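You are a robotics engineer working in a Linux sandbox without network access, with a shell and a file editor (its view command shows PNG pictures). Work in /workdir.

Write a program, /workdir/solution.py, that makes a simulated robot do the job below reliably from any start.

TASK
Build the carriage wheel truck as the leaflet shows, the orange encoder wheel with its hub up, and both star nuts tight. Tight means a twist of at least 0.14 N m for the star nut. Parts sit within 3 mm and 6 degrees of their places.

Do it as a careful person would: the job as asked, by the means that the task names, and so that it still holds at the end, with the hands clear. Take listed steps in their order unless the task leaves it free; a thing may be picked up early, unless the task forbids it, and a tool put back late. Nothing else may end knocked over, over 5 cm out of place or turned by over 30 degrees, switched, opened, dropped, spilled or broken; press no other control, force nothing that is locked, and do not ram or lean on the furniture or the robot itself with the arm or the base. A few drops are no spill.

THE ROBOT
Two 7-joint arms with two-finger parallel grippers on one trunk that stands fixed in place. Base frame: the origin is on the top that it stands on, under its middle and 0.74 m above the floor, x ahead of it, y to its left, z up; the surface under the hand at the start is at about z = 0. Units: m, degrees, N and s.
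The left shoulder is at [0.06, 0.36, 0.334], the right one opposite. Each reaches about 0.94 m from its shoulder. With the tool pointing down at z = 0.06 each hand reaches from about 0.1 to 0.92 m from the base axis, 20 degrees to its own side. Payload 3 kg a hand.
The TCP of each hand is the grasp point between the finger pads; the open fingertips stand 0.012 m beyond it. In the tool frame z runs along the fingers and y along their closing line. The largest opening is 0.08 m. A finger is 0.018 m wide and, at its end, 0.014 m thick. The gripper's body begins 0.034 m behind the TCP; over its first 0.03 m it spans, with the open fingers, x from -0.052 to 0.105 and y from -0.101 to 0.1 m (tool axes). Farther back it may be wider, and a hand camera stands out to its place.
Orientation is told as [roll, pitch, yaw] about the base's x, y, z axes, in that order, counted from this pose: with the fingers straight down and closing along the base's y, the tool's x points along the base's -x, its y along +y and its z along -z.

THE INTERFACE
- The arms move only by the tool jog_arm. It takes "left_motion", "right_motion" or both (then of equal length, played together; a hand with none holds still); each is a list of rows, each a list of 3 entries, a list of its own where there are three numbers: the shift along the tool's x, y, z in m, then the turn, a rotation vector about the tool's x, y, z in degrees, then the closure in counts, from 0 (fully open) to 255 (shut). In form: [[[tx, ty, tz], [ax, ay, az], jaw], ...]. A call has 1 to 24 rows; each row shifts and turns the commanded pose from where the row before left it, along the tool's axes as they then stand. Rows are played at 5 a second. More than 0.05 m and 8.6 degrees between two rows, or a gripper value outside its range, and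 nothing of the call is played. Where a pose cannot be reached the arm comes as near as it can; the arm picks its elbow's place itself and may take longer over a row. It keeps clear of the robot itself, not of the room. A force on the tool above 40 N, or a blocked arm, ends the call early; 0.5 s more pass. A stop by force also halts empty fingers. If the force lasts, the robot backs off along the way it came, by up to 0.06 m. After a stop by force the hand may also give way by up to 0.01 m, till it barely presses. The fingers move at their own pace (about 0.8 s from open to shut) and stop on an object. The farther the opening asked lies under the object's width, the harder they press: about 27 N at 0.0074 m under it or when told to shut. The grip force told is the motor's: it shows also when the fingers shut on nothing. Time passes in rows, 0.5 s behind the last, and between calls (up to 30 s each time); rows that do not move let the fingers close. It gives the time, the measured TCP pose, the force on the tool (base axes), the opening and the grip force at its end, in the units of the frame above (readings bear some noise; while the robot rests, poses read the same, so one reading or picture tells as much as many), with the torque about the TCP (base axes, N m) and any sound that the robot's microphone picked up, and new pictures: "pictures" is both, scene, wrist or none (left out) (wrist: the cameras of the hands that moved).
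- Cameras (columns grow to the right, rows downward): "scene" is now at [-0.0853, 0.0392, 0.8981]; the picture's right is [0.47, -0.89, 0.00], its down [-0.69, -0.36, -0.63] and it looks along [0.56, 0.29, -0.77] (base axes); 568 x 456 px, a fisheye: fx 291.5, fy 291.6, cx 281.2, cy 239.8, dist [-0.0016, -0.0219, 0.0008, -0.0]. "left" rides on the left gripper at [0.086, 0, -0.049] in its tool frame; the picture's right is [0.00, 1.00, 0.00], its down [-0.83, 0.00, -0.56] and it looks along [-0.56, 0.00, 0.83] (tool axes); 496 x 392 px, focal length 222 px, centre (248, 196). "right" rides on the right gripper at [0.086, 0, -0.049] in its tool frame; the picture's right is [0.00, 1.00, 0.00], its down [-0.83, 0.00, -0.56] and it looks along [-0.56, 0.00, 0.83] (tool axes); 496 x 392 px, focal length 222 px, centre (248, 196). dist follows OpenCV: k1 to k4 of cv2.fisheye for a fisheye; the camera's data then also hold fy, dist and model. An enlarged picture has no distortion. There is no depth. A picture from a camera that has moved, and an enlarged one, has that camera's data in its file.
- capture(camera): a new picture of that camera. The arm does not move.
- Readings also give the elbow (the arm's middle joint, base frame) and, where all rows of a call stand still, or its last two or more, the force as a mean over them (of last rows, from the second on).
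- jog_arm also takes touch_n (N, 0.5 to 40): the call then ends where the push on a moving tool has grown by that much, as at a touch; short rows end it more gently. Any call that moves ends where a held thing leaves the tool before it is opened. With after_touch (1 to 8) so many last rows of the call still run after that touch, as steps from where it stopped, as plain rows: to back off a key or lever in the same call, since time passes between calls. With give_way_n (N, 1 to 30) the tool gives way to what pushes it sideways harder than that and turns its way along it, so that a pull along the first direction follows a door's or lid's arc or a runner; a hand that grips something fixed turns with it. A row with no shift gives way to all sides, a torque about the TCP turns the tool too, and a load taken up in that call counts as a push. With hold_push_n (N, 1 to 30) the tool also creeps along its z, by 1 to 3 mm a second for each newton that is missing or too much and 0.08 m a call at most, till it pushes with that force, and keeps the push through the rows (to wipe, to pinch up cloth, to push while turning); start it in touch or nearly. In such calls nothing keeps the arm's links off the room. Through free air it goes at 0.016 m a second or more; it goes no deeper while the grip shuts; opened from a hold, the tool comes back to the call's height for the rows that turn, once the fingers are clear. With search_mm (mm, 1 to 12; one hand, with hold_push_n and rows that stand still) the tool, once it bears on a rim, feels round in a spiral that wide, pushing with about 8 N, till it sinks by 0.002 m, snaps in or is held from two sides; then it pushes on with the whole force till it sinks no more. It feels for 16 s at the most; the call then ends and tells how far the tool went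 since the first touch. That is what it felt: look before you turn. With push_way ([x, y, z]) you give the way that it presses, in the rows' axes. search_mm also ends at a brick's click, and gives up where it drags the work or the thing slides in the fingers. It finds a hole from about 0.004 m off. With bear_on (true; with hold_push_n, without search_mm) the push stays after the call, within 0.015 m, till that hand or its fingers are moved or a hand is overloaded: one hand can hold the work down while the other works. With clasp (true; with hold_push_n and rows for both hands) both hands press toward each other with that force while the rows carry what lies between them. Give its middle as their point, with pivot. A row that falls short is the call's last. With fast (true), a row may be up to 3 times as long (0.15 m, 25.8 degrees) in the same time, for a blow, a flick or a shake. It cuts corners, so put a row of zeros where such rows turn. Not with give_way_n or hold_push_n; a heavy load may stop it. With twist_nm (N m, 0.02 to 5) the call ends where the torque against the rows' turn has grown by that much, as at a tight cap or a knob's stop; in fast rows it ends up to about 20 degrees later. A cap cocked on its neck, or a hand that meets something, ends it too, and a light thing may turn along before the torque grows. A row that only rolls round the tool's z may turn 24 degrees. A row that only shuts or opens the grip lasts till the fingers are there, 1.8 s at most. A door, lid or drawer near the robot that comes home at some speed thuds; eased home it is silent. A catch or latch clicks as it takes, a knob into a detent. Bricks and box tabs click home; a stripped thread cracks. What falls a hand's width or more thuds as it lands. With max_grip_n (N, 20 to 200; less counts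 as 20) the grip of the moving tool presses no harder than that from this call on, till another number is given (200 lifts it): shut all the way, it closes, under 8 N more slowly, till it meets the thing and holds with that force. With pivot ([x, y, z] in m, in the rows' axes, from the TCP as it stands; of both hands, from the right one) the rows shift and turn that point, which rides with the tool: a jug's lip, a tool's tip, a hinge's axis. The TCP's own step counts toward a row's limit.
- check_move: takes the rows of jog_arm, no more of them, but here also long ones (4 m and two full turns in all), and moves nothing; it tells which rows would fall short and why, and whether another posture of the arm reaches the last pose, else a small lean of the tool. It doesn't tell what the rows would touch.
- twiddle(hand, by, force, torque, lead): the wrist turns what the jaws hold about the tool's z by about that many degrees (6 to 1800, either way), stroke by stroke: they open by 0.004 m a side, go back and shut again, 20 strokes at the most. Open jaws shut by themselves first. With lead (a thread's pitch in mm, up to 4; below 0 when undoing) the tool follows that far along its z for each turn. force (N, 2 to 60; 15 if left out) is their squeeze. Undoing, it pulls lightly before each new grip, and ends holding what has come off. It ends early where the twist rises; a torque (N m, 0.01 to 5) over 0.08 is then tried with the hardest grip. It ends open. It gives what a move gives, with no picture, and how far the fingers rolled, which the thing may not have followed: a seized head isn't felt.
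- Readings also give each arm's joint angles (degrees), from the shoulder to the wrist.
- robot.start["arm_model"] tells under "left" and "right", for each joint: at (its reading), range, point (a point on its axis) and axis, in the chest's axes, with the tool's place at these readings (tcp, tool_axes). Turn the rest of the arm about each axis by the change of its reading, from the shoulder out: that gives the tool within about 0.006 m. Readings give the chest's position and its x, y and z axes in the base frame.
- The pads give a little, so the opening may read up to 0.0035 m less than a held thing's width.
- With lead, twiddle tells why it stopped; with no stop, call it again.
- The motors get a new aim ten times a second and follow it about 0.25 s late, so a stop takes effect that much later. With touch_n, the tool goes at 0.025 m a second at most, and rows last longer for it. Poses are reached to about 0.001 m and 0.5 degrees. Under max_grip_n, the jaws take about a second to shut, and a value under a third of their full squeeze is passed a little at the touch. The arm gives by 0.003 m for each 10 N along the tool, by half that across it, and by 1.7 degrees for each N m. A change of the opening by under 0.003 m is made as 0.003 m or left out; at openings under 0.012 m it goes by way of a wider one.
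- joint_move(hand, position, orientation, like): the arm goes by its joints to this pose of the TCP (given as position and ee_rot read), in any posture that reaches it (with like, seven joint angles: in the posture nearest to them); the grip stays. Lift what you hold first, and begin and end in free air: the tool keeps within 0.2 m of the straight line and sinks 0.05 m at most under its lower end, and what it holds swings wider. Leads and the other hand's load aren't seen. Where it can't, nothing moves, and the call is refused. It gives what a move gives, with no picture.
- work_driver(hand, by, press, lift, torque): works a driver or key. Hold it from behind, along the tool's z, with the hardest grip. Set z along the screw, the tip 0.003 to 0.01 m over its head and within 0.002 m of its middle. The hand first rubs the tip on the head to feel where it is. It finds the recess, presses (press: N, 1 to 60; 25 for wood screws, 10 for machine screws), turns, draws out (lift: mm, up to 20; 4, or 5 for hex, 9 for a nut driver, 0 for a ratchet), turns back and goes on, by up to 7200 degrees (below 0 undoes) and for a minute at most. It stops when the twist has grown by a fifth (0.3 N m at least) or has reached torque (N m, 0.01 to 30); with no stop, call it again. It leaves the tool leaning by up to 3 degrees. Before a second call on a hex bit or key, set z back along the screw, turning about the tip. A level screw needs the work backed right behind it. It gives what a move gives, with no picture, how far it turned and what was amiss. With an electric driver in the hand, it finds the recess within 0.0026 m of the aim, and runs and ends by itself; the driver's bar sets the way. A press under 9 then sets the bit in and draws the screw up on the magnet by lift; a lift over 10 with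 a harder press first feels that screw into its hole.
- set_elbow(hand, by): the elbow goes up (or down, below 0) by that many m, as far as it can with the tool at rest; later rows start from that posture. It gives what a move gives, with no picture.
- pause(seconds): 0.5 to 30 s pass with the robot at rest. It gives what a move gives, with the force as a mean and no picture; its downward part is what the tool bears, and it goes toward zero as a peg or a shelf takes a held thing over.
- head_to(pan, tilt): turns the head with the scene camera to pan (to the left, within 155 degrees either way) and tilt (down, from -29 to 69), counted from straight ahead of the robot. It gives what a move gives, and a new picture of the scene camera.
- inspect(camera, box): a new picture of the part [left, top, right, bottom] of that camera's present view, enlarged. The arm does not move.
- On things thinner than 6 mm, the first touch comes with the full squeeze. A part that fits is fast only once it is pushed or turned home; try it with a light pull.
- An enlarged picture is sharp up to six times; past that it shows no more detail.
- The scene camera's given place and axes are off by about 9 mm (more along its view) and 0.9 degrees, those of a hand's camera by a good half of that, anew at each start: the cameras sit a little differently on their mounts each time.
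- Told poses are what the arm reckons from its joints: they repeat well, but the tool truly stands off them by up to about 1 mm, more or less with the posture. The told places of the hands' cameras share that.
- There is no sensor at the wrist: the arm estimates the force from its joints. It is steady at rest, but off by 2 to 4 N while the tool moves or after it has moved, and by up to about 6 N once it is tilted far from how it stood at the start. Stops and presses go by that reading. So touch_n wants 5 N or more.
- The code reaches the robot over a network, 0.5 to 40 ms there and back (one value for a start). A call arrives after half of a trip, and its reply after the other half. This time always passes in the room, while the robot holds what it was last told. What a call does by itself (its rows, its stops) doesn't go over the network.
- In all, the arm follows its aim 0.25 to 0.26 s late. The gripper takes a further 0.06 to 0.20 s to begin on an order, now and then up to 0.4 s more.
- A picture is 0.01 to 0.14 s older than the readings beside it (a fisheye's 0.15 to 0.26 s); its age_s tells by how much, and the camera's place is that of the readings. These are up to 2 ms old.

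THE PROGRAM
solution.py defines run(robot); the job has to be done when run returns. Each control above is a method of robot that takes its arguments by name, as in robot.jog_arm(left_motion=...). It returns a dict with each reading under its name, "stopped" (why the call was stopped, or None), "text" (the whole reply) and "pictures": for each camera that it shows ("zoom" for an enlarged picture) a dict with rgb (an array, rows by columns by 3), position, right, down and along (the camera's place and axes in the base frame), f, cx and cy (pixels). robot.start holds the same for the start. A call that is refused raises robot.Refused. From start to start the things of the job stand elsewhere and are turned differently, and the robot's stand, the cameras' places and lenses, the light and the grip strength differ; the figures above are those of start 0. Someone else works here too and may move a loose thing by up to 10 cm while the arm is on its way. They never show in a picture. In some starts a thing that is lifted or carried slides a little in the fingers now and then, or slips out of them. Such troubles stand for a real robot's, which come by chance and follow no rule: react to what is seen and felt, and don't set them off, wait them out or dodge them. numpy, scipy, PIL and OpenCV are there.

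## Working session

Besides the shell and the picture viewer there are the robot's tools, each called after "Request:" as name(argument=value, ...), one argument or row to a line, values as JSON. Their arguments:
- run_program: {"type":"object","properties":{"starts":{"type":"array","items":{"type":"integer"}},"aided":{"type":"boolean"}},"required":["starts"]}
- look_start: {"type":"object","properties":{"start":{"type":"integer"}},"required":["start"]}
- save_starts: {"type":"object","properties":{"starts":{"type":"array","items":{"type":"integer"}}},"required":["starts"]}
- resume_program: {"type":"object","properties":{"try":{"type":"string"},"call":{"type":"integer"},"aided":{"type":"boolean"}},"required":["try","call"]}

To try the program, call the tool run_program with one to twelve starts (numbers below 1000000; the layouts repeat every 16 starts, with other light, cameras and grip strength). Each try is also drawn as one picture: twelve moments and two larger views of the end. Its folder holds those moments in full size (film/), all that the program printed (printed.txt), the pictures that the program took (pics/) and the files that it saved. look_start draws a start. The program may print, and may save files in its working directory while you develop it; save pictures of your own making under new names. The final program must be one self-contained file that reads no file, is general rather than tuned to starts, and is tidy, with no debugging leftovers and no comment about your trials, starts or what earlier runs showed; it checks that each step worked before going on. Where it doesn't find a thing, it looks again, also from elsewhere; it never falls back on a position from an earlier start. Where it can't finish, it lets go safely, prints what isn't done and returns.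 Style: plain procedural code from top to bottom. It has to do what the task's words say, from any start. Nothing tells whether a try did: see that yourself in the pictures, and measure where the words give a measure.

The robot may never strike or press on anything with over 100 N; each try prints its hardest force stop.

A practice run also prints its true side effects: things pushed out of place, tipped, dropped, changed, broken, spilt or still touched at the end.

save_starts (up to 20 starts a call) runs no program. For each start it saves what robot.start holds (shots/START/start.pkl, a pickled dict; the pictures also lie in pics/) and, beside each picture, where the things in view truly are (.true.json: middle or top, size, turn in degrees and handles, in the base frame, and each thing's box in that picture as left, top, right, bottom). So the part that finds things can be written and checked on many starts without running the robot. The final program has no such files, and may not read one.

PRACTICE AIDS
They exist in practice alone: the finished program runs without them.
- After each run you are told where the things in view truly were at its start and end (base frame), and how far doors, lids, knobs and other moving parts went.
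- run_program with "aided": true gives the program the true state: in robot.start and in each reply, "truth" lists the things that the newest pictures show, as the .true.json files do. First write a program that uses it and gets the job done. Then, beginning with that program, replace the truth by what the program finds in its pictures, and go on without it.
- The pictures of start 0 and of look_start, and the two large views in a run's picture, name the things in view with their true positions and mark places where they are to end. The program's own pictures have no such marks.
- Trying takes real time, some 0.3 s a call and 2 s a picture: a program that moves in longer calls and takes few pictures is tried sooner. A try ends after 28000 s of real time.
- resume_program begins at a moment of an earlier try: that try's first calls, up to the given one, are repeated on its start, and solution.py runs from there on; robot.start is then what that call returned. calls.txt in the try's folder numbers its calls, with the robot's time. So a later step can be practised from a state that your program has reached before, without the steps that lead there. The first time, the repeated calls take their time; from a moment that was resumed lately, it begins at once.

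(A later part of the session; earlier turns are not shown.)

View /workdir/pics/m.png

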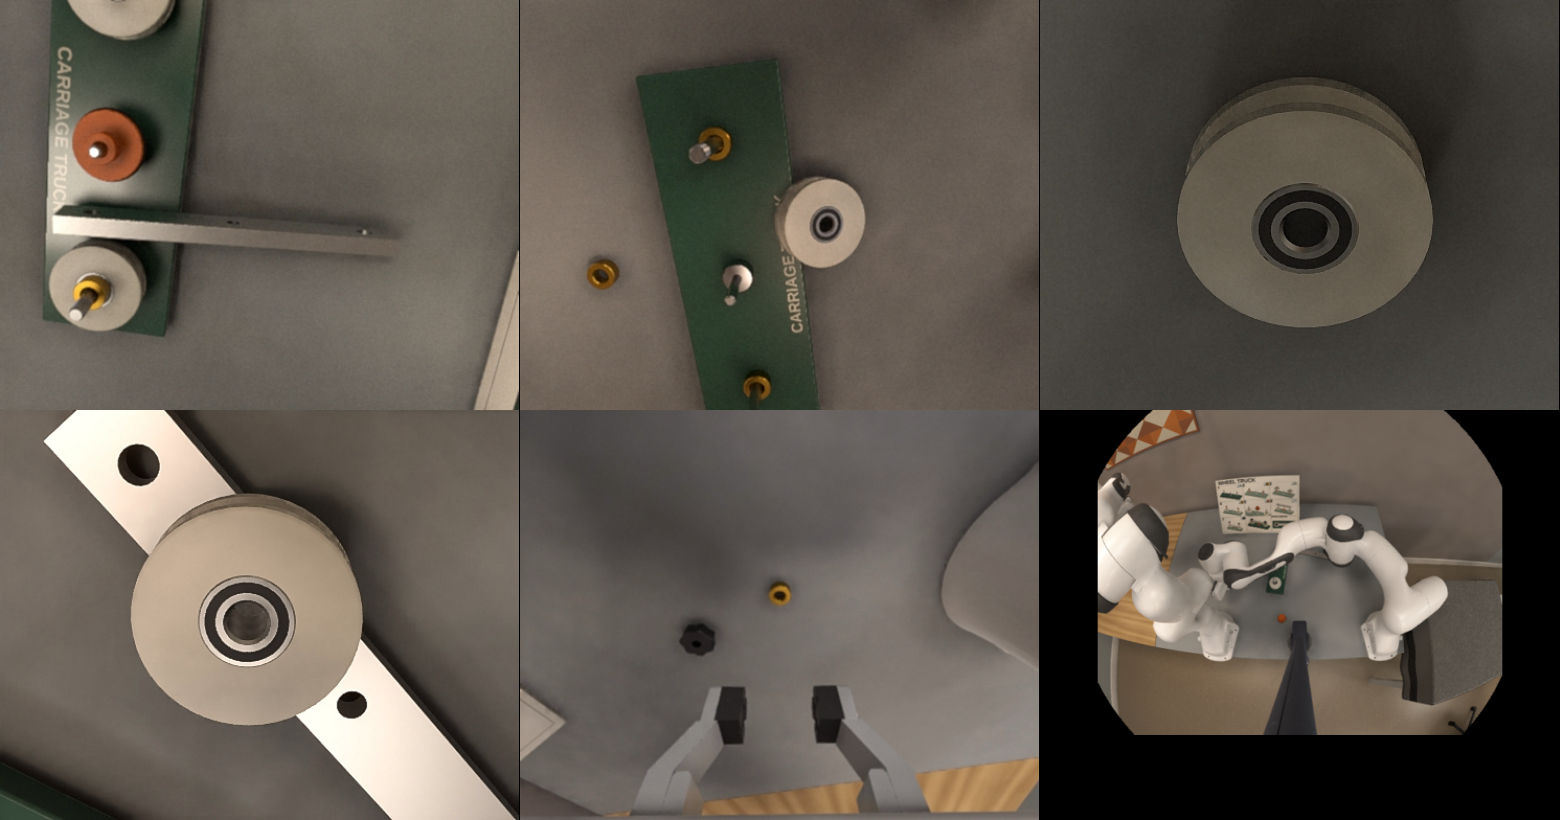

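```bash
cd /workdir/dev; wc -l p*.py x_*.py; cat p1_head.py p2_geom.py p3_fit.py p3m_models.py
```

```text
    11 p1_head.py
    58 p2_geom.py
   146 p3_fit.py
    88 p3m_models.py
   120 p4_find.py
   204 p5_arm.py
   167 p6_plan.py
   225 p7_look.py
   498 p8_job.py
    32 pf.py
  1517 prod.py
    58 x_arm.py
    30 x_drop.py
    12 x_e1.py
     9 x_exp.py
    75 x_log.py
     1 x_par.py
    12 x_res.py
     3 x_run.py
  3266 total
"""Builds the carriage wheel truck.

The head camera finds the parts. The hand cameras, calibrated on their own finger
pads, measure each part on the table and again in the grip, and measure the plate
just before a part goes onto a stud. Lengths are in m, angles in degrees.
"""
import cv2
import numpy as np
from scipy.ndimage import gaussian_filter1d
from scipy.spatial.transform import Rotation

# ---------------------------------------------------------------- geometry

UP = np.array([0.0, 0.0, 1.0])
TOOL_DOWN = np.diag([-1.0, 1.0, -1.0])


def turn(vector):
    """Rotation matrix of a rotation vector in degrees."""
    return cv2.Rodrigues(np.radians(np.asarray(vector, float)))[0]


def turn_vector(matrix):
    return Rotation.from_matrix(matrix).as_rotvec(degrees=True)


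def tool_axes(yaw, lean=0.0):
    """Tool pointing down; a lean raises its camera side."""
    return turn([0, 0, yaw]) @ turn([0, lean, 0]) @ TOOL_DOWN


def bearing(v):
    return np.degrees(np.arctan2(v[1], v[0]))


def wrap(angle, period=360.0):
    return (angle + period / 2) % period - period / 2


def at(xy, z):
    return np.array([xy[0], xy[1], z])


def apart(a, b):
    """Distance as seen from above."""
    return np.hypot(a[0] - b[0], a[1] - b[1])


def box_corners(half_x, half_y, z0, z1):
    return np.array([[a * half_x, b * half_y, z] for a in (-1, 1) for b in (-1, 1) for z in (z0, z1)])


def project(view, points):
    """Pixels of points in a view: a picture with its camera's place and axes."""
    d = (np.asarray(points, float) - view["place"]) @ view["axes"]
    if "dist" in view:
        r = np.maximum(np.hypot(d[..., 0], d[..., 1]), 1e-9)
        angle = np.arctan2(r, d[..., 2])
        scale = angle * (1 + sum(k * angle ** (2 * i + 2) for i, k in enumerate(view["dist"]))) / r
    else:
        scale = 1 / np.maximum(d[..., 2], 1e-3)
    return np.stack([view["cx"] + view["f"] * d[..., 0] * scale, view["cy"] + view["f"] * d[..., 1] * scale], -1)


def inside(view, pixels, margin):
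    height, width = view["rgb"].shape[:2]
    return ((pixels > margin) & (pixels < np.array([width, height]) - margin)).all(-1)


# ---------------------------------------------------------------- fitting edge models to pictures
# A model is a list of edges. An edge has sample points, its direction there, the way in which
# its colour channel falls off, and the channel's name ("any" is a step in lightness either way).

def channel(rgb, name):
    """A colour channel, measured against the brightness round about."""
    r, g, b = np.moveaxis(rgb.astype(np.float32), -1, 0)
    light = (r + g + b) / 3
    value = {"green": (g - r) / 2, "warm": (r - b) / 2, "dark": -light}.get(name, light)
    return value / (cv2.GaussianBlur(light, (0, 0), 20) + 12)


def line_edge(a, b, outward, colour, count):
    a, b = np.array(a, float), np.array(b, float)
    points = a + np.linspace(0, 1, count)[:, None] * (b - a)
    return points, np.tile(b - a, (count, 1)), np.tile(np.array(outward, float), (count, 1)), colour


def arc_edge(radius, z, colour, start=0.0, span=360.0, count=40, centre=(0.0, 0.0)):
    angle = np.radians(start + span * (np.arange(count) + 0.5) / count)
    out = np.stack([np.cos(angle), np.sin(angle), 0 * angle], 1)
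    return at(centre, z) + radius * out, np.cross(UP, out), out, colour


def rim_edge(eye, radius, z, chamfer, colour, span=150.0, count=36):
    """The outline of a chamfered cylinder: the far side of its top, or at z = 0 the near side of its foot."""
    way = 1 if z > 0 else -1
    points, tangents, out, _ = arc_edge(radius, z, colour, bearing(-way * eye) - span / 2, span, count)
    facing = ((eye - points) * (out + way * UP)).sum(1) > 0
    return points - chamfer * np.where((facing == (way > 0))[:, None], way * UP, out), tangents, out, colour


def strongest_step(image, pixels, normals, reach, either_way):
    """Offset and size of the steepest fall of an image along each normal."""
    s = np.arange(-reach - 3, reach + 3.01, 0.5)
    along = normals[:, ::-1] * [-1, 1]
    profile = 0
    for k in range(-2, 3):
        grid = ((pixels + k * along - 0.5)[:, None] + s[:, None] * normals[:, None]).astype(np.float32)
        profile = profile + cv2.remap(image, grid[..., 0], grid[..., 1], cv2.INTER_LINEAR,
                                      borderMode=cv2.BORDER_REPLICATE) / 5
    fall = -gaussian_filter1d(profile, 1.6, axis=1, order=1)
    fall = np.abs(fall) if either_way else fall
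    i = fall[:, 6:-6].argmax(1) + 6
    a, b, c = (fall[np.arange(len(i)), i + k] for k in (-1, 0, 1))
    offset = s[i] + 0.5 * np.clip(0.5 * (a - c) / np.minimum(a - 2 * b + c, -1e-9), -1, 1)
    return offset, 2 * b * ((b >= a) & (b >= c))


def drawn_edges(view, model, place, axes):
    """Each edge of a placed model in a view: its visible points, their pixels and normals, its channel."""
    for points, tangents, outward, colour in model((view["place"] - place) @ axes):
        world = points @ axes.T + place
        pixels = project(view, world)
        tangent = project(view, world + 1e-3 * tangents @ axes.T) - pixels
        normals = tangent[:, ::-1] * [1, -1] / np.linalg.norm(tangent, axis=1, keepdims=True).clip(1e-12)
        normals *= np.sign(((project(view, world + 1e-5 * outward @ axes.T) - pixels) * normals).sum(1))[:, None]
        seen = inside(view, pixels, 5) & ~hidden_by_fingers(view, world)
        if seen.any():
            if colour not in view:
                view[colour] = channel(view["rgb"], colour)
            yield points[seen], pixels[seen], normals[seen], colour


def match_edges(view, model, place, axes, reach):
    """Pairs a placed model's points with edge pixels. Also tells how many points were sought."""
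    found, sought = [(np.zeros((0, 3)), np.zeros((0, 2)), np.zeros((0, 2)))], 0
    for points, pixels, normals, colour in drawn_edges(view, model, place, axes):
        offset, size = strongest_step(view[colour], pixels, normals, reach, colour == "any")
        hits = pixels + offset[:, None] * normals
        good = (size > 0.02) & inside(view, hits, 4)
        found.append((points[good], hits[good], normals[good]))
        sought += len(points)
    return [np.vstack(column) for column in zip(*found)], sought


def edge_share(view, model, place, axes):
    """The share of a placed model's points that lie on an edge."""
    (points, hits, normals), sought = match_edges(view, model, place, axes, 3)
    misfit = ((project(view, points @ axes.T + place) - hits) * normals).sum(1)
    return (np.abs(misfit) < 1.5).sum() / max(20, sought)


def hidden_by_fingers(view, points):
    """Which points lie behind the fingers of the hand that carries the camera."""
    hidden = np.zeros(len(points), bool)
    if "tool" in view:
        place, axes, opening = view["tool"]
        eye = (view["place"] - place) @ axes
        rays = (points - place) @ axes - eye
        for x in (0.0095, 0.003, -0.003, -0.0095):
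            t = (x - eye[0]) / np.minimum(rays[:, 0], -1e-6)
            y, z = np.abs(eye[1] + t * rays[:, 1]) - opening / 2, eye[2] + t * rays[:, 2]
            splay = np.maximum(0, -0.006 - z)
            hidden |= (t < 1) & (z < 0.0125) & (y > -0.0006 + 0.6 * splay) & (y < 0.016 + splay)
    return hidden


def fit_pose(sights, place, axes, spread, reaches, centre=(0, 0, 0)):
    """Fits a rigid pose to edges in (view, model) pairs.

    spread: how far the start may be off, as a shift (m) and a turn about centre (degrees).
    reaches: the search widths in pixels, round by round.
    Returns the place, the axes and the share of the model's points that lie on an edge.
    """
    spread = np.array(spread, float)
    pivot = place + axes @ centre

    def pose(x):
        rotation = turn(x[3:] * spread[3:])
        return pivot + rotation @ (place - pivot) + x[:3] * spread[:3], rotation @ axes

    def misfit(x):
        p, a = pose(x)
        return np.concatenate([((project(view, points @ a.T + p) - hits) * normals).sum(1)
                               for (view, _), ((points, hits, normals), _) in zip(sights, pairs)])

    x = np.zeros(6)
    for reach in reaches:
        pairs = [match_edges(view, model, *pose(x), reach) for view, model in sights]
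        for scale in np.maximum(0.6, reach * np.array([0.4, 0.2, 0.1, 0.1])):
            r = misfit(x)
            slopes = np.stack([(misfit(x + 1e-3 * e) - r) / 1e-3 for e in np.eye(6)], 1)
            weight = 0.25 / (scale ** 2 + r ** 2)
            x = x - np.linalg.solve(slopes.T @ (slopes * weight[:, None]) + np.eye(6), slopes.T @ (weight * r) + x)
    share = (np.abs(misfit(x)) < 1.5).sum() / max(20, sum(sought for _, sought in pairs))
    return (*pose(x), share)


def slide_onto_edges(view, model, poses, reach):
    """Shifts each of some trial poses across a view. Returns the one with the most of the model on edges."""
    shifts = np.stack(np.meshgrid(*[np.arange(-reach, reach + 1, 2)] * 2), -1).reshape(-1, 2)
    height, width = view["rgb"].shape[:2]
    slopes, best = {}, (-np.inf, *poses[0])
    for place, axes in poses:
        score = np.zeros(len(shifts))
        for _, pixels, normals, colour in drawn_edges(view, model, place, axes):
            if colour not in slopes:
                slopes[colour] = np.dstack(np.gradient(cv2.GaussianBlur(view[colour], (0, 0), 1.5))[::-1])
            u, v = np.moveaxis((pixels + shifts[:, None]).astype(int), -1, 0)
            fall = -(slopes[colour][v.clip(0, height - 1), u.clip(0, width - 1)] * normals).sum(-1)
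            score += np.tanh((np.abs(fall) if colour == "any" else fall) / 0.05).sum(1)
        if score.max() > best[0]:
            depth = (place - view["place"]) @ view["axes"][:, 2]
            best = score.max(), place + view["axes"][:, :2] @ shifts[score.argmax()] * depth / view["f"], axes
    return best[1:]


# ---------------------------------------------------------------- the things' shapes
# Each model gives the edges that an eye sees. A thing's origin is the middle of its underside.

def pad_model(opening):
    """The black finger pads, in the tool frame."""
    edges = []
    for side in (-1, 1):
        y = side * (opening / 2 + np.array([0.0015, 0.0065, 0.00812, 0.00945]))
        edges += [line_edge((0.0092, y[3], -0.004), (0.0092, y[3], 0.008), (0, side, 0), "dark", 12),
                  line_edge((0.00694, y[0], 0.01123), (0.00694, y[1], 0.01123), UP, "dark", 8),
                  line_edge((-0.00766, y[0], -0.006), (-0.00766, y[1], -0.006), -UP, "dark", 8),
                  line_edge((-0.007, y[2], -0.006), (0.005, y[2], -0.006), (0, side, 0), "dark", 12)]
    return lambda eye: edges


def plate_model(ends=True, sides=True, rough=False):
    """The plate's top edges. A side face that is in view mirrors the table, so its edge is only a rough one."""
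    def model(eye):
        edges = []
        for out, half, run, count in [((1, 0, 0), 0.11985, 0.036, 24)] * ends + [((0, 1, 0), 0.03985, 0.116, 48)] * sides:
            for normal in (np.array(out), -np.array(out)):
                if rough or eye @ normal < half:
                    middle, along = normal * half + 0.0125 * UP, np.cross(UP, normal) * run
                    edges.append(line_edge(middle - along, middle + along, normal, "green", count))
        return edges
    return model


def spacer_model(eye):
    """The outline and, from high up, the top's near rims, since the side may only mirror what it stands on."""
    near, slope = bearing(eye), (eye[2] - 0.01) / np.hypot(*eye[:2])
    edges = [rim_edge(eye, 0.009, z, 0.00058, "warm") for z in ((0.01, 0.0) if slope < 3 else (0.01,))]
    if slope > 1.3:
        points, tangents, outward, _ = arc_edge(0.00525, 0.01, "warm", near - 75, 150, 24)
        edges += [(points, tangents, -outward, "warm"), arc_edge(0.009, 0.00942, "warm", near - 50, 100, 18)]
    return edges


def wheel_model(eye):
    return [arc_edge(0.0097, 0.018, "dark"), arc_edge(0.007, 0.018, "light", count=30),
            rim_edge(eye, 0.026, 0.018, 0.0009, "any", 170), rim_edge(eye, 0.026, 0.0, 0.0009, "any", 130, 26)]


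def encoder_model(eye):
    """The black tyre, the hole, and the orange outline: from high up the disc's, else the hub's and the foot's."""
    near = bearing(eye)
    edges = [arc_edge(0.01846, 0.0072, "warm", near - 70, 140, 36), arc_edge(0.0195, 0.0047, "dark", near - 70, 140, 30),
             arc_edge(0.0035, 0.0243, "dark", count=24)]
    if eye[2] - 0.025 > 1.3 * np.hypot(*eye[:2]):
        return edges + [rim_edge(eye, 0.01846, 0.0111, 0.0005, "warm", 150, 30)]
    return edges + [rim_edge(eye, 0.01846, 0.0, 0.0005, "warm", 100, 24), rim_edge(eye, 0.008, 0.025, 0.0005, "warm", 120, 20)]


def bar_model(eye):
    edges = [arc_edge(radius, 0.01, "any", count=20, centre=(x, 0))
             for x, radius in ((-0.08, 0.0047), (0, 0.0037), (0.08, 0.0047))]
    return edges + [line_edge((-0.094, y, 0.01), (0.094, y, 0.01), (0, y, 0), "any", 30) for y in (-0.013, 0.013)]


def nut_model(eye):
    """The hole, and the outline of the seven-pointed star: its top on the far side, its foot on the near side."""
    edges = [arc_edge(0.0043, 0.016, "dark", count=30)]
    for tip in np.arange(7) * 360 / 7:
        for valley in (tip - 180 / 7, tip + 180 / 7):
            a, b = turn([0, 0, tip])[:, 0], turn([0, 0, valley])[:, 0]
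            off = abs(wrap(bearing(a + b) - bearing(eye)))
            if off > 105 or off < 55:
                outer, inner, z = (0.01587, 0.01348, 0.0155) if off > 105 else (0.01556, 0.01276, 0.004)
                a, b = outer * a + z * UP, inner * b + z * UP
                edges.append(line_edge(0.85 * a + 0.15 * b, 0.15 * a + 0.85 * b, at(a + b, 0), "dark", 6))
    return edges


# half: half the length and width. width: where it is gripped. shelf: the fingertips stay above this.
KINDS = {
    "spacer": dict(half=(0.009, 0.009), height=0.010, width=0.018, shelf=0.0, model=spacer_model),
    "wheel": dict(half=(0.026, 0.026), height=0.018, width=0.052, shelf=0.0, model=wheel_model),
    "encoder": dict(half=(0.0196, 0.0196), height=0.025, width=0.016, shelf=0.011, model=encoder_model),
    "bar": dict(half=(0.098, 0.013), height=0.010, width=0.026, shelf=0.0, model=bar_model),
    "nut": dict(half=(0.016, 0.016), height=0.016, width=0.032, shelf=0.003, model=nut_model),
}
PLATE_TOP, STUD_TOP, PIN_TOP, STUD_OFFSET, PITCH = 0.014, 0.076, 0.060, 0.08, 0.00125


def kind_corners(kind, place, axes):
    return box_corners(*KINDS[kind]["half"], 0, KINDS[kind]["height"]) @ axes.T + place
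```

```bash
cd /workdir/dev; cat p4_find.py p5_arm.py
```

```text
# ---------------------------------------------------------------- finding things in a top view

def top_view(views, x0, x1, y0, y1):
    """Views from one place laid flat on the table, a pixel to the millimetre. Rows run along x."""
    x, y = np.meshgrid(np.arange(x0, x1, 0.001), np.arange(y0, y1, 0.001), indexing="ij")
    points = np.stack([x, y, 0 * x + 0.01], -1)
    rgb, seen = np.zeros(points.shape, np.uint8), np.zeros(x.shape, bool)
    for view in views:
        pixels = project(view, points).astype(np.float32)
        shown = inside(view, pixels, 1) & ~hidden_by_fingers(view, points.reshape(-1, 3)).reshape(x.shape)
        shown &= np.hypot(x - view["place"][0], y - view["place"][1]) < 1.5 * view["place"][2]
        rgb[shown] = cv2.remap(view["rgb"], pixels - 0.5, None, cv2.INTER_LINEAR)[shown]
        seen |= shown
    logs = np.log(rgb.astype(np.float32) + 8)
    logs -= np.median(logs[seen], 0) if seen.any() else 0
    logs[~seen] = 0
    r, g, b = np.moveaxis(logs, -1, 0)
    return dict(corner=np.array([x0, y0]), eye=views[0]["place"], seen=seen,
                light=(r + g + b) / 3, red=r - g, yellow=g - b)


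def ring_mean(image, inner, outer):
    radius = np.hypot(*np.mgrid[-outer:outer + 1, -outer:outer + 1])
    kernel = ((radius >= inner) & (radius <= outer)).astype(np.float32)
    return cv2.filter2D(image, -1, kernel / kernel.sum(), borderType=cv2.BORDER_REPLICATE)


def shifted(image, distance, angle):
    """At each pixel, the image's value that far off in that direction."""
    shift = np.array([[1, 0, -distance * np.sin(np.radians(angle))], [0, 1, -distance * np.cos(np.radians(angle))]])
    return cv2.warpAffine(image, shift, image.shape[::-1], borderMode=cv2.BORDER_REPLICATE)


def round_about(image, radius, patch=5):
    """Eight samples on a circle round each pixel, in rising order."""
    smooth = cv2.blur(image, (patch, patch))
    return np.sort([shifted(smooth, radius, angle) for angle in range(0, 360, 45)], 0)


def likeness(top, kind):
    """How much each pixel looks like the middle of a round part. 1 is just enough."""
    light, red, yellow = top["light"], top["red"], top["yellow"]
    if kind == "encoder":
        return (ring_mean(red, 0, 16) - np.maximum(0, round_about(red, 36)[5])) / 0.4
    if kind == "wheel":
        face = round_about(light, 17, 3)[1]
        return np.minimum((face - ring_mean(light, 0, 9)) / 0.25, (face - round_about(light, 37)[5]) / 0.12)
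    if kind == "nut":
        return (ring_mean(-light - np.abs(red) - np.abs(yellow), 0, 13) + round_about(light, 26)[1]) / 0.35
    brass = yellow - np.maximum(0, 1.5 * (red - 0.6 * yellow)) - np.maximum(0, -2 * red)
    return (ring_mean(brass, 0, 9) - np.maximum(0, round_about(yellow * (red > -0.15), 22)[5])) / 0.25


def find_parts(top):
    """Everything that looks like a part, each kind with the likeliest first."""
    found, free = [], top["seen"].astype(np.float32)

    def take_peaks(kind, score, radius, yaws):
        for _ in range(12):
            row, column = np.unravel_index((score * free).argmax(), score.shape)
            if score[row, column] * free[row, column] < 1:
                break
            found.append(dict(kind=kind, place=at(top["corner"] + np.array([row, column]) / 1000, 0.0),
                              yaw=yaws[row, column], score=score[row, column]))
            cv2.circle(free, (int(column), int(row)), radius, 0, -1)

    yaws = np.zeros(free.shape)
    for kind, radius in (("encoder", 30), ("wheel", 34), ("nut", 24), ("spacer", 16)):
        take_peaks(kind, likeness(top, kind), radius, yaws)
    hole = free * cv2.dilate(round_about(top["light"], 8, 3)[1] - ring_mean(top["light"], 0, 3), np.ones((3, 3)))
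    best = np.zeros(free.shape)
    for yaw in range(180):
        three = np.minimum(hole, np.minimum(shifted(hole, 80, yaw), shifted(hole, -80, yaw))) / 0.3
        yaws[three > best] = yaw
        best = np.maximum(best, three)
    take_peaks("bar", best, 100, yaws)
    return found


def find_plates(top):
    """Places and yaws of green patches of the plate's size."""
    green = cv2.morphologyEx((cv2.blur(top["red"], (3, 3)) < -0.2).astype(np.uint8), cv2.MORPH_OPEN, np.ones((3, 3)))
    green = cv2.morphologyEx(green, cv2.MORPH_CLOSE, cv2.getStructuringElement(cv2.MORPH_ELLIPSE, (41, 41)))
    found = []
    for outline in cv2.findContours(green, cv2.RETR_EXTERNAL, cv2.CHAIN_APPROX_SIMPLE)[0]:
        corners = cv2.boxPoints(cv2.minAreaRect(outline))[:, ::-1] / 1000
        short, long = sorted(np.diff(corners[:3], axis=0), key=np.linalg.norm)
        if 0.215 < np.linalg.norm(long) < 0.27 and 0.065 < np.linalg.norm(short) < 0.105:
            found.append((at(top["corner"] + corners.mean(0), 0.0), bearing(long)))
    return found


def find_leaflet(top):
    """The middle of the leaflet's lower edge and the way that it faces away: a long step up to white paper."""
    light = cv2.resize(top["light"], None, fx=0.5, fy=0.5, interpolation=cv2.INTER_AREA)
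    middle = np.array(light.shape[::-1]) / 2
    best = 0.6, None
    for yaw in range(-40, 41):
        spin = cv2.getRotationMatrix2D(tuple(middle), -yaw, 1)
        level = cv2.warpAffine(light, spin, light.shape[::-1], borderMode=cv2.BORDER_REPLICATE)
        step = np.minimum(level[14:] - level[:-14], level[10:-4] - level[6:-8]) / 0.2
        score = cv2.blur(step.clip(-1, 1), (210, 1), borderType=cv2.BORDER_CONSTANT)
        row, column = np.unravel_index(score.argmax(), score.shape)
        if score.max() > best[0]:
            pixel = cv2.invertAffineTransform(spin) @ [column, row + 7, 1]
            best = score.max(), (at(top["corner"] + pixel[::-1] / 500, 0.0), yaw)
    return best[1]


def behind_leaflet(leaflet, eye, place):
    """Whether the leaflet's face hides a place on the table from an eye."""
    if leaflet is None:
        return False
    axes = turn([0, 0, leaflet[1]]) @ turn([0, 20, 0])
    eye, place = (eye - leaflet[0]) @ axes, (place - leaflet[0]) @ axes
    if place[0] < -0.005 or eye[0] > 0:
        return False
    return abs(eye[1] + (place[1] - eye[1]) * eye[0] / (eye[0] - place[0])) < 0.225


# ---------------------------------------------------------------- moving the arms
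# A pose is [x, y, z, yaw, lean]. The yaw is not wrapped, so it also tells how far the wrist is wound.

SIDE = {"left": 1, "right": -1}
TRAVEL_Z = 0.12
ARMS = {}
WORLD = {}


class Trouble(Exception):
    """Something did not work and has to be tried anew."""


def pose_of(place, yaw, lean=0.0):
    return np.array([*place, yaw, lean], float)


def raised(pose, z=TRAVEL_Z):
    return pose_of(at(pose, z), *pose[3:])


def backed(pose, distance):
    """The pose that far back along the fingers."""
    return pose_of(pose[:3] - distance * tool_axes(*pose[3:])[:, 2], *pose[3:])


def heading(hand, place):
    """The direction from an arm's base to a place."""
    return bearing((place[0] - 0.06, place[1] - 0.36 * SIDE[hand]))


def wound(hand, place, yaw):
    """About the angle of the last joint."""
    return SIDE[hand] * (yaw - heading(hand, place))


def note(reply):
    for hand, arm in ARMS.items():
        place = np.array(reply[hand + "_position"])
        axes = Rotation.from_euler("xyz", reply[hand + "_ee_rot"], degrees=True).as_matrix() @ TOOL_DOWN
        rough_yaw = heading(hand, place) + SIDE[hand] * reply[hand + "_joint angles"][6]
        yaw = rough_yaw + wrap(bearing(axes[:, 1]) - 90 - rough_yaw)
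        arm.update(place=place, axes=axes, opening=reply[hand + "_width"],
                   pose=pose_of(place, yaw, np.degrees(np.arctan2(axes[2, 0], -axes[2, 2]))))
    return reply


def settle(robot):
    note(robot.pause(seconds=0.5))


def steps(start, goals, shift, angle):
    """Poses on the way through some goals, no farther apart than this."""
    poses = []
    for goal in goals:
        way = goal - start
        count = int(max(1, np.ceil(np.linalg.norm(way[:3]) / shift), np.ceil(np.linalg.norm(way[3:]) / angle)))
        poses += [start + way * (i + 1) / count for i in range(count)]
        start = goal
    return poses


def rows_through(hand, poses):
    place, axes, rows = ARMS[hand]["place"], ARMS[hand]["axes"], []
    for pose in poses:
        goal = tool_axes(*pose[3:])
        rows.append([((pose[:3] - place) @ axes).tolist(), turn_vector(axes.T @ goal).tolist(), ARMS[hand]["jaw"]])
        place, axes = pose[:3], goal
    return rows


def jog(robot, hand, rows, **options):
    """Plays rows. Tells whether they ran to their end."""
    reply = note(robot.jog_arm(**{hand + "_motion": rows}, **options))
    return not reply["stopped"] and "stopped in row" not in reply["text"]


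def move(robot, hand, *goals):
    for goal in goals:
        poses = steps(ARMS[hand]["pose"], [goal], 0.04, 7.5)
        for i in range(0, len(poses), 24):
            if not jog(robot, hand, rows_through(hand, poses[i:i + 24])):
                raise Trouble("a move was stopped")
        miss = ARMS[hand]["pose"] - goal
        if np.linalg.norm(miss[:3]) > 0.008 or np.abs(miss[3:]).max() > 3:
            raise Trouble("the arm fell short")


def shift(robot, hand, way, **options):
    """Shifts the tool without turning it. Tells whether it went all the way."""
    arm = ARMS[hand]
    count = int(np.clip(np.ceil(np.linalg.norm(way) / 0.004), 1, 24))
    return jog(robot, hand, [[(np.asarray(way) @ arm["axes"] / count).tolist(), [0, 0, 0], arm["jaw"]]] * count, **options)


def aim(robot, hand, point, target, tolerance):
    """Brings a point of the tool over a target by small corrections."""
    arm = ARMS[hand]
    for _ in range(8):
        miss = target - arm["place"] - arm["axes"] @ point
        if np.hypot(*miss[:2]) < tolerance and abs(miss[2]) < 0.0012:
            break
        shift(robot, hand, 0.65 * miss)
        settle(robot)


def set_jaws(robot, hand, opening, **options):
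    ARMS[hand]["jaw"] = int(round(255 * (1 - min(opening, 0.08) / 0.08)))
    jog(robot, hand, [[[0, 0, 0], [0, 0, 0], ARMS[hand]["jaw"]]], **options)


def grip(robot, hand, kind, force):
    """Shuts the fingers on a part."""
    set_jaws(robot, hand, 0.0, max_grip_n=force)
    settle(robot)
    return fits_fingers(hand, kind)


def fits_fingers(hand, kind):
    """Whether the fingers stand as far apart as a part is wide."""
    return abs(ARMS[hand]["opening"] + 0.001 - KINDS[kind]["width"]) < 0.004


def hub(hand, z, yaw=None, lean=0.0):
    """A pose in the open middle of the table."""
    place = (0.36, 0.12 * SIDE[hand], z)
    return pose_of(place, heading(hand, place) if yaw is None else yaw, lean)


def park_pose(hand):
    return pose_of((0.33, 0.7 * SIDE[hand], 0.42), 45 * SIDE[hand])


def park(robot, hand):
    """Takes an arm to its side of the table, out of the head camera's view."""
    if not ARMS[hand]["parked"]:
        way = find_way(robot, hand, [hub(hand, 0.3)])
        move(robot, hand, *(way or [raised(ARMS[hand]["pose"], 0.3), hub(hand, 0.3)]), park_pose(hand))
        ARMS[hand]["parked"] = True


def use(robot, hand):
    """Makes this the working arm."""
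    for other in ARMS:
        if other != hand:
            park(robot, other)
    if ARMS[hand]["parked"]:
        ARMS[hand]["parked"] = False
        move(robot, hand, hub(hand, 0.3))
    if not ARMS[hand]["calibrated"]:
        calibrate(robot, hand)


# ---------------------------------------------------------------- the hand cameras

CAMERA_PLACE = np.array([0.086, 0.0, -0.049])
CAMERA_AXES = turn([0, -34.25, 0]) @ turn([0, 0, 90])


def hand_view(robot, hand, points=None, margin=8):
    """A picture from a hand camera, enlarged round some points if any are given."""
    arm = ARMS[hand]
    camera = dict(place=arm["place"] + arm["axes"] @ arm["mount"][0], axes=arm["axes"] @ arm["mount"][1])
    if points is None:
        picture = robot.capture(camera=hand)["pictures"][hand]
    else:
        pixels, size = project({**arm["lens"], **camera}, points), np.array(arm["lens"]["rgb"].shape[1::-1])
        low, high = (pixels.min(0) - margin).clip(0, size), (pixels.max(0) + margin).clip(0, size)
        half = size / 2 * np.clip(((high - low) / size).max(), 1 / 6, 1)
        middle = np.clip((low + high) / 2, half, size - half)
        box = [int(round(edge)) for edge in (*(middle - half), *(middle + half))]
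        picture = robot.inspect(camera=hand, box=box)["pictures"]["zoom"]
    return dict({key: picture[key] for key in ("rgb", "f", "cx", "cy")}, **camera,
                tool=(arm["place"], arm["axes"], arm["opening"]))


def calibrate(robot, hand):
    """Finds how the camera truly sits on the hand, from where it sees the finger pads."""
    arm = ARMS[hand]
    set_jaws(robot, hand, 0.08)

    def sight(sides, margin):
        pads = np.vstack([box_corners(0.0095, 0.006, -0.007, 0.012) + [0, side * (arm["opening"] / 2 + 0.005), 0]
                          for side in sides])
        view = hand_view(robot, hand, pads @ arm["axes"].T + arm["place"], margin)
        del view["tool"]
        return dict(view, place=CAMERA_PLACE, axes=CAMERA_AXES), pad_model(arm["opening"])

    for attempt in range(4):
        settle(robot)
        arm["mount"], spread = (CAMERA_PLACE, CAMERA_AXES), [0.005] * 3 + [0.6] * 3
        both = sight((-1, 1), 45)
        depths = [(-CAMERA_PLACE * k, np.eye(3)) for k in np.arange(-0.22, 0.23, 0.02)]
        place, axes, _ = fit_pose([both], *slide_onto_edges(*both, depths, 60), spread, (8, 5, 3))
        arm["mount"] = axes.T @ (CAMERA_PLACE - place), axes.T @ CAMERA_AXES
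        place, axes, share = fit_pose([sight((-1,), 6), sight((1,), 6)], place, np.eye(3), spread, (15, 8, 4, 3))
        arm["mount"] = axes.T @ (CAMERA_PLACE - place), axes.T @ CAMERA_AXES
        if share > 0.9 - 0.1 * attempt:
            arm["calibrated"] = True
            return
        move(robot, hand, hub(hand, 0.3, heading(hand, arm["place"]) - SIDE[hand] * (45 + 45 * attempt), 15))
    raise Trouble("the finger pads were not seen")
```

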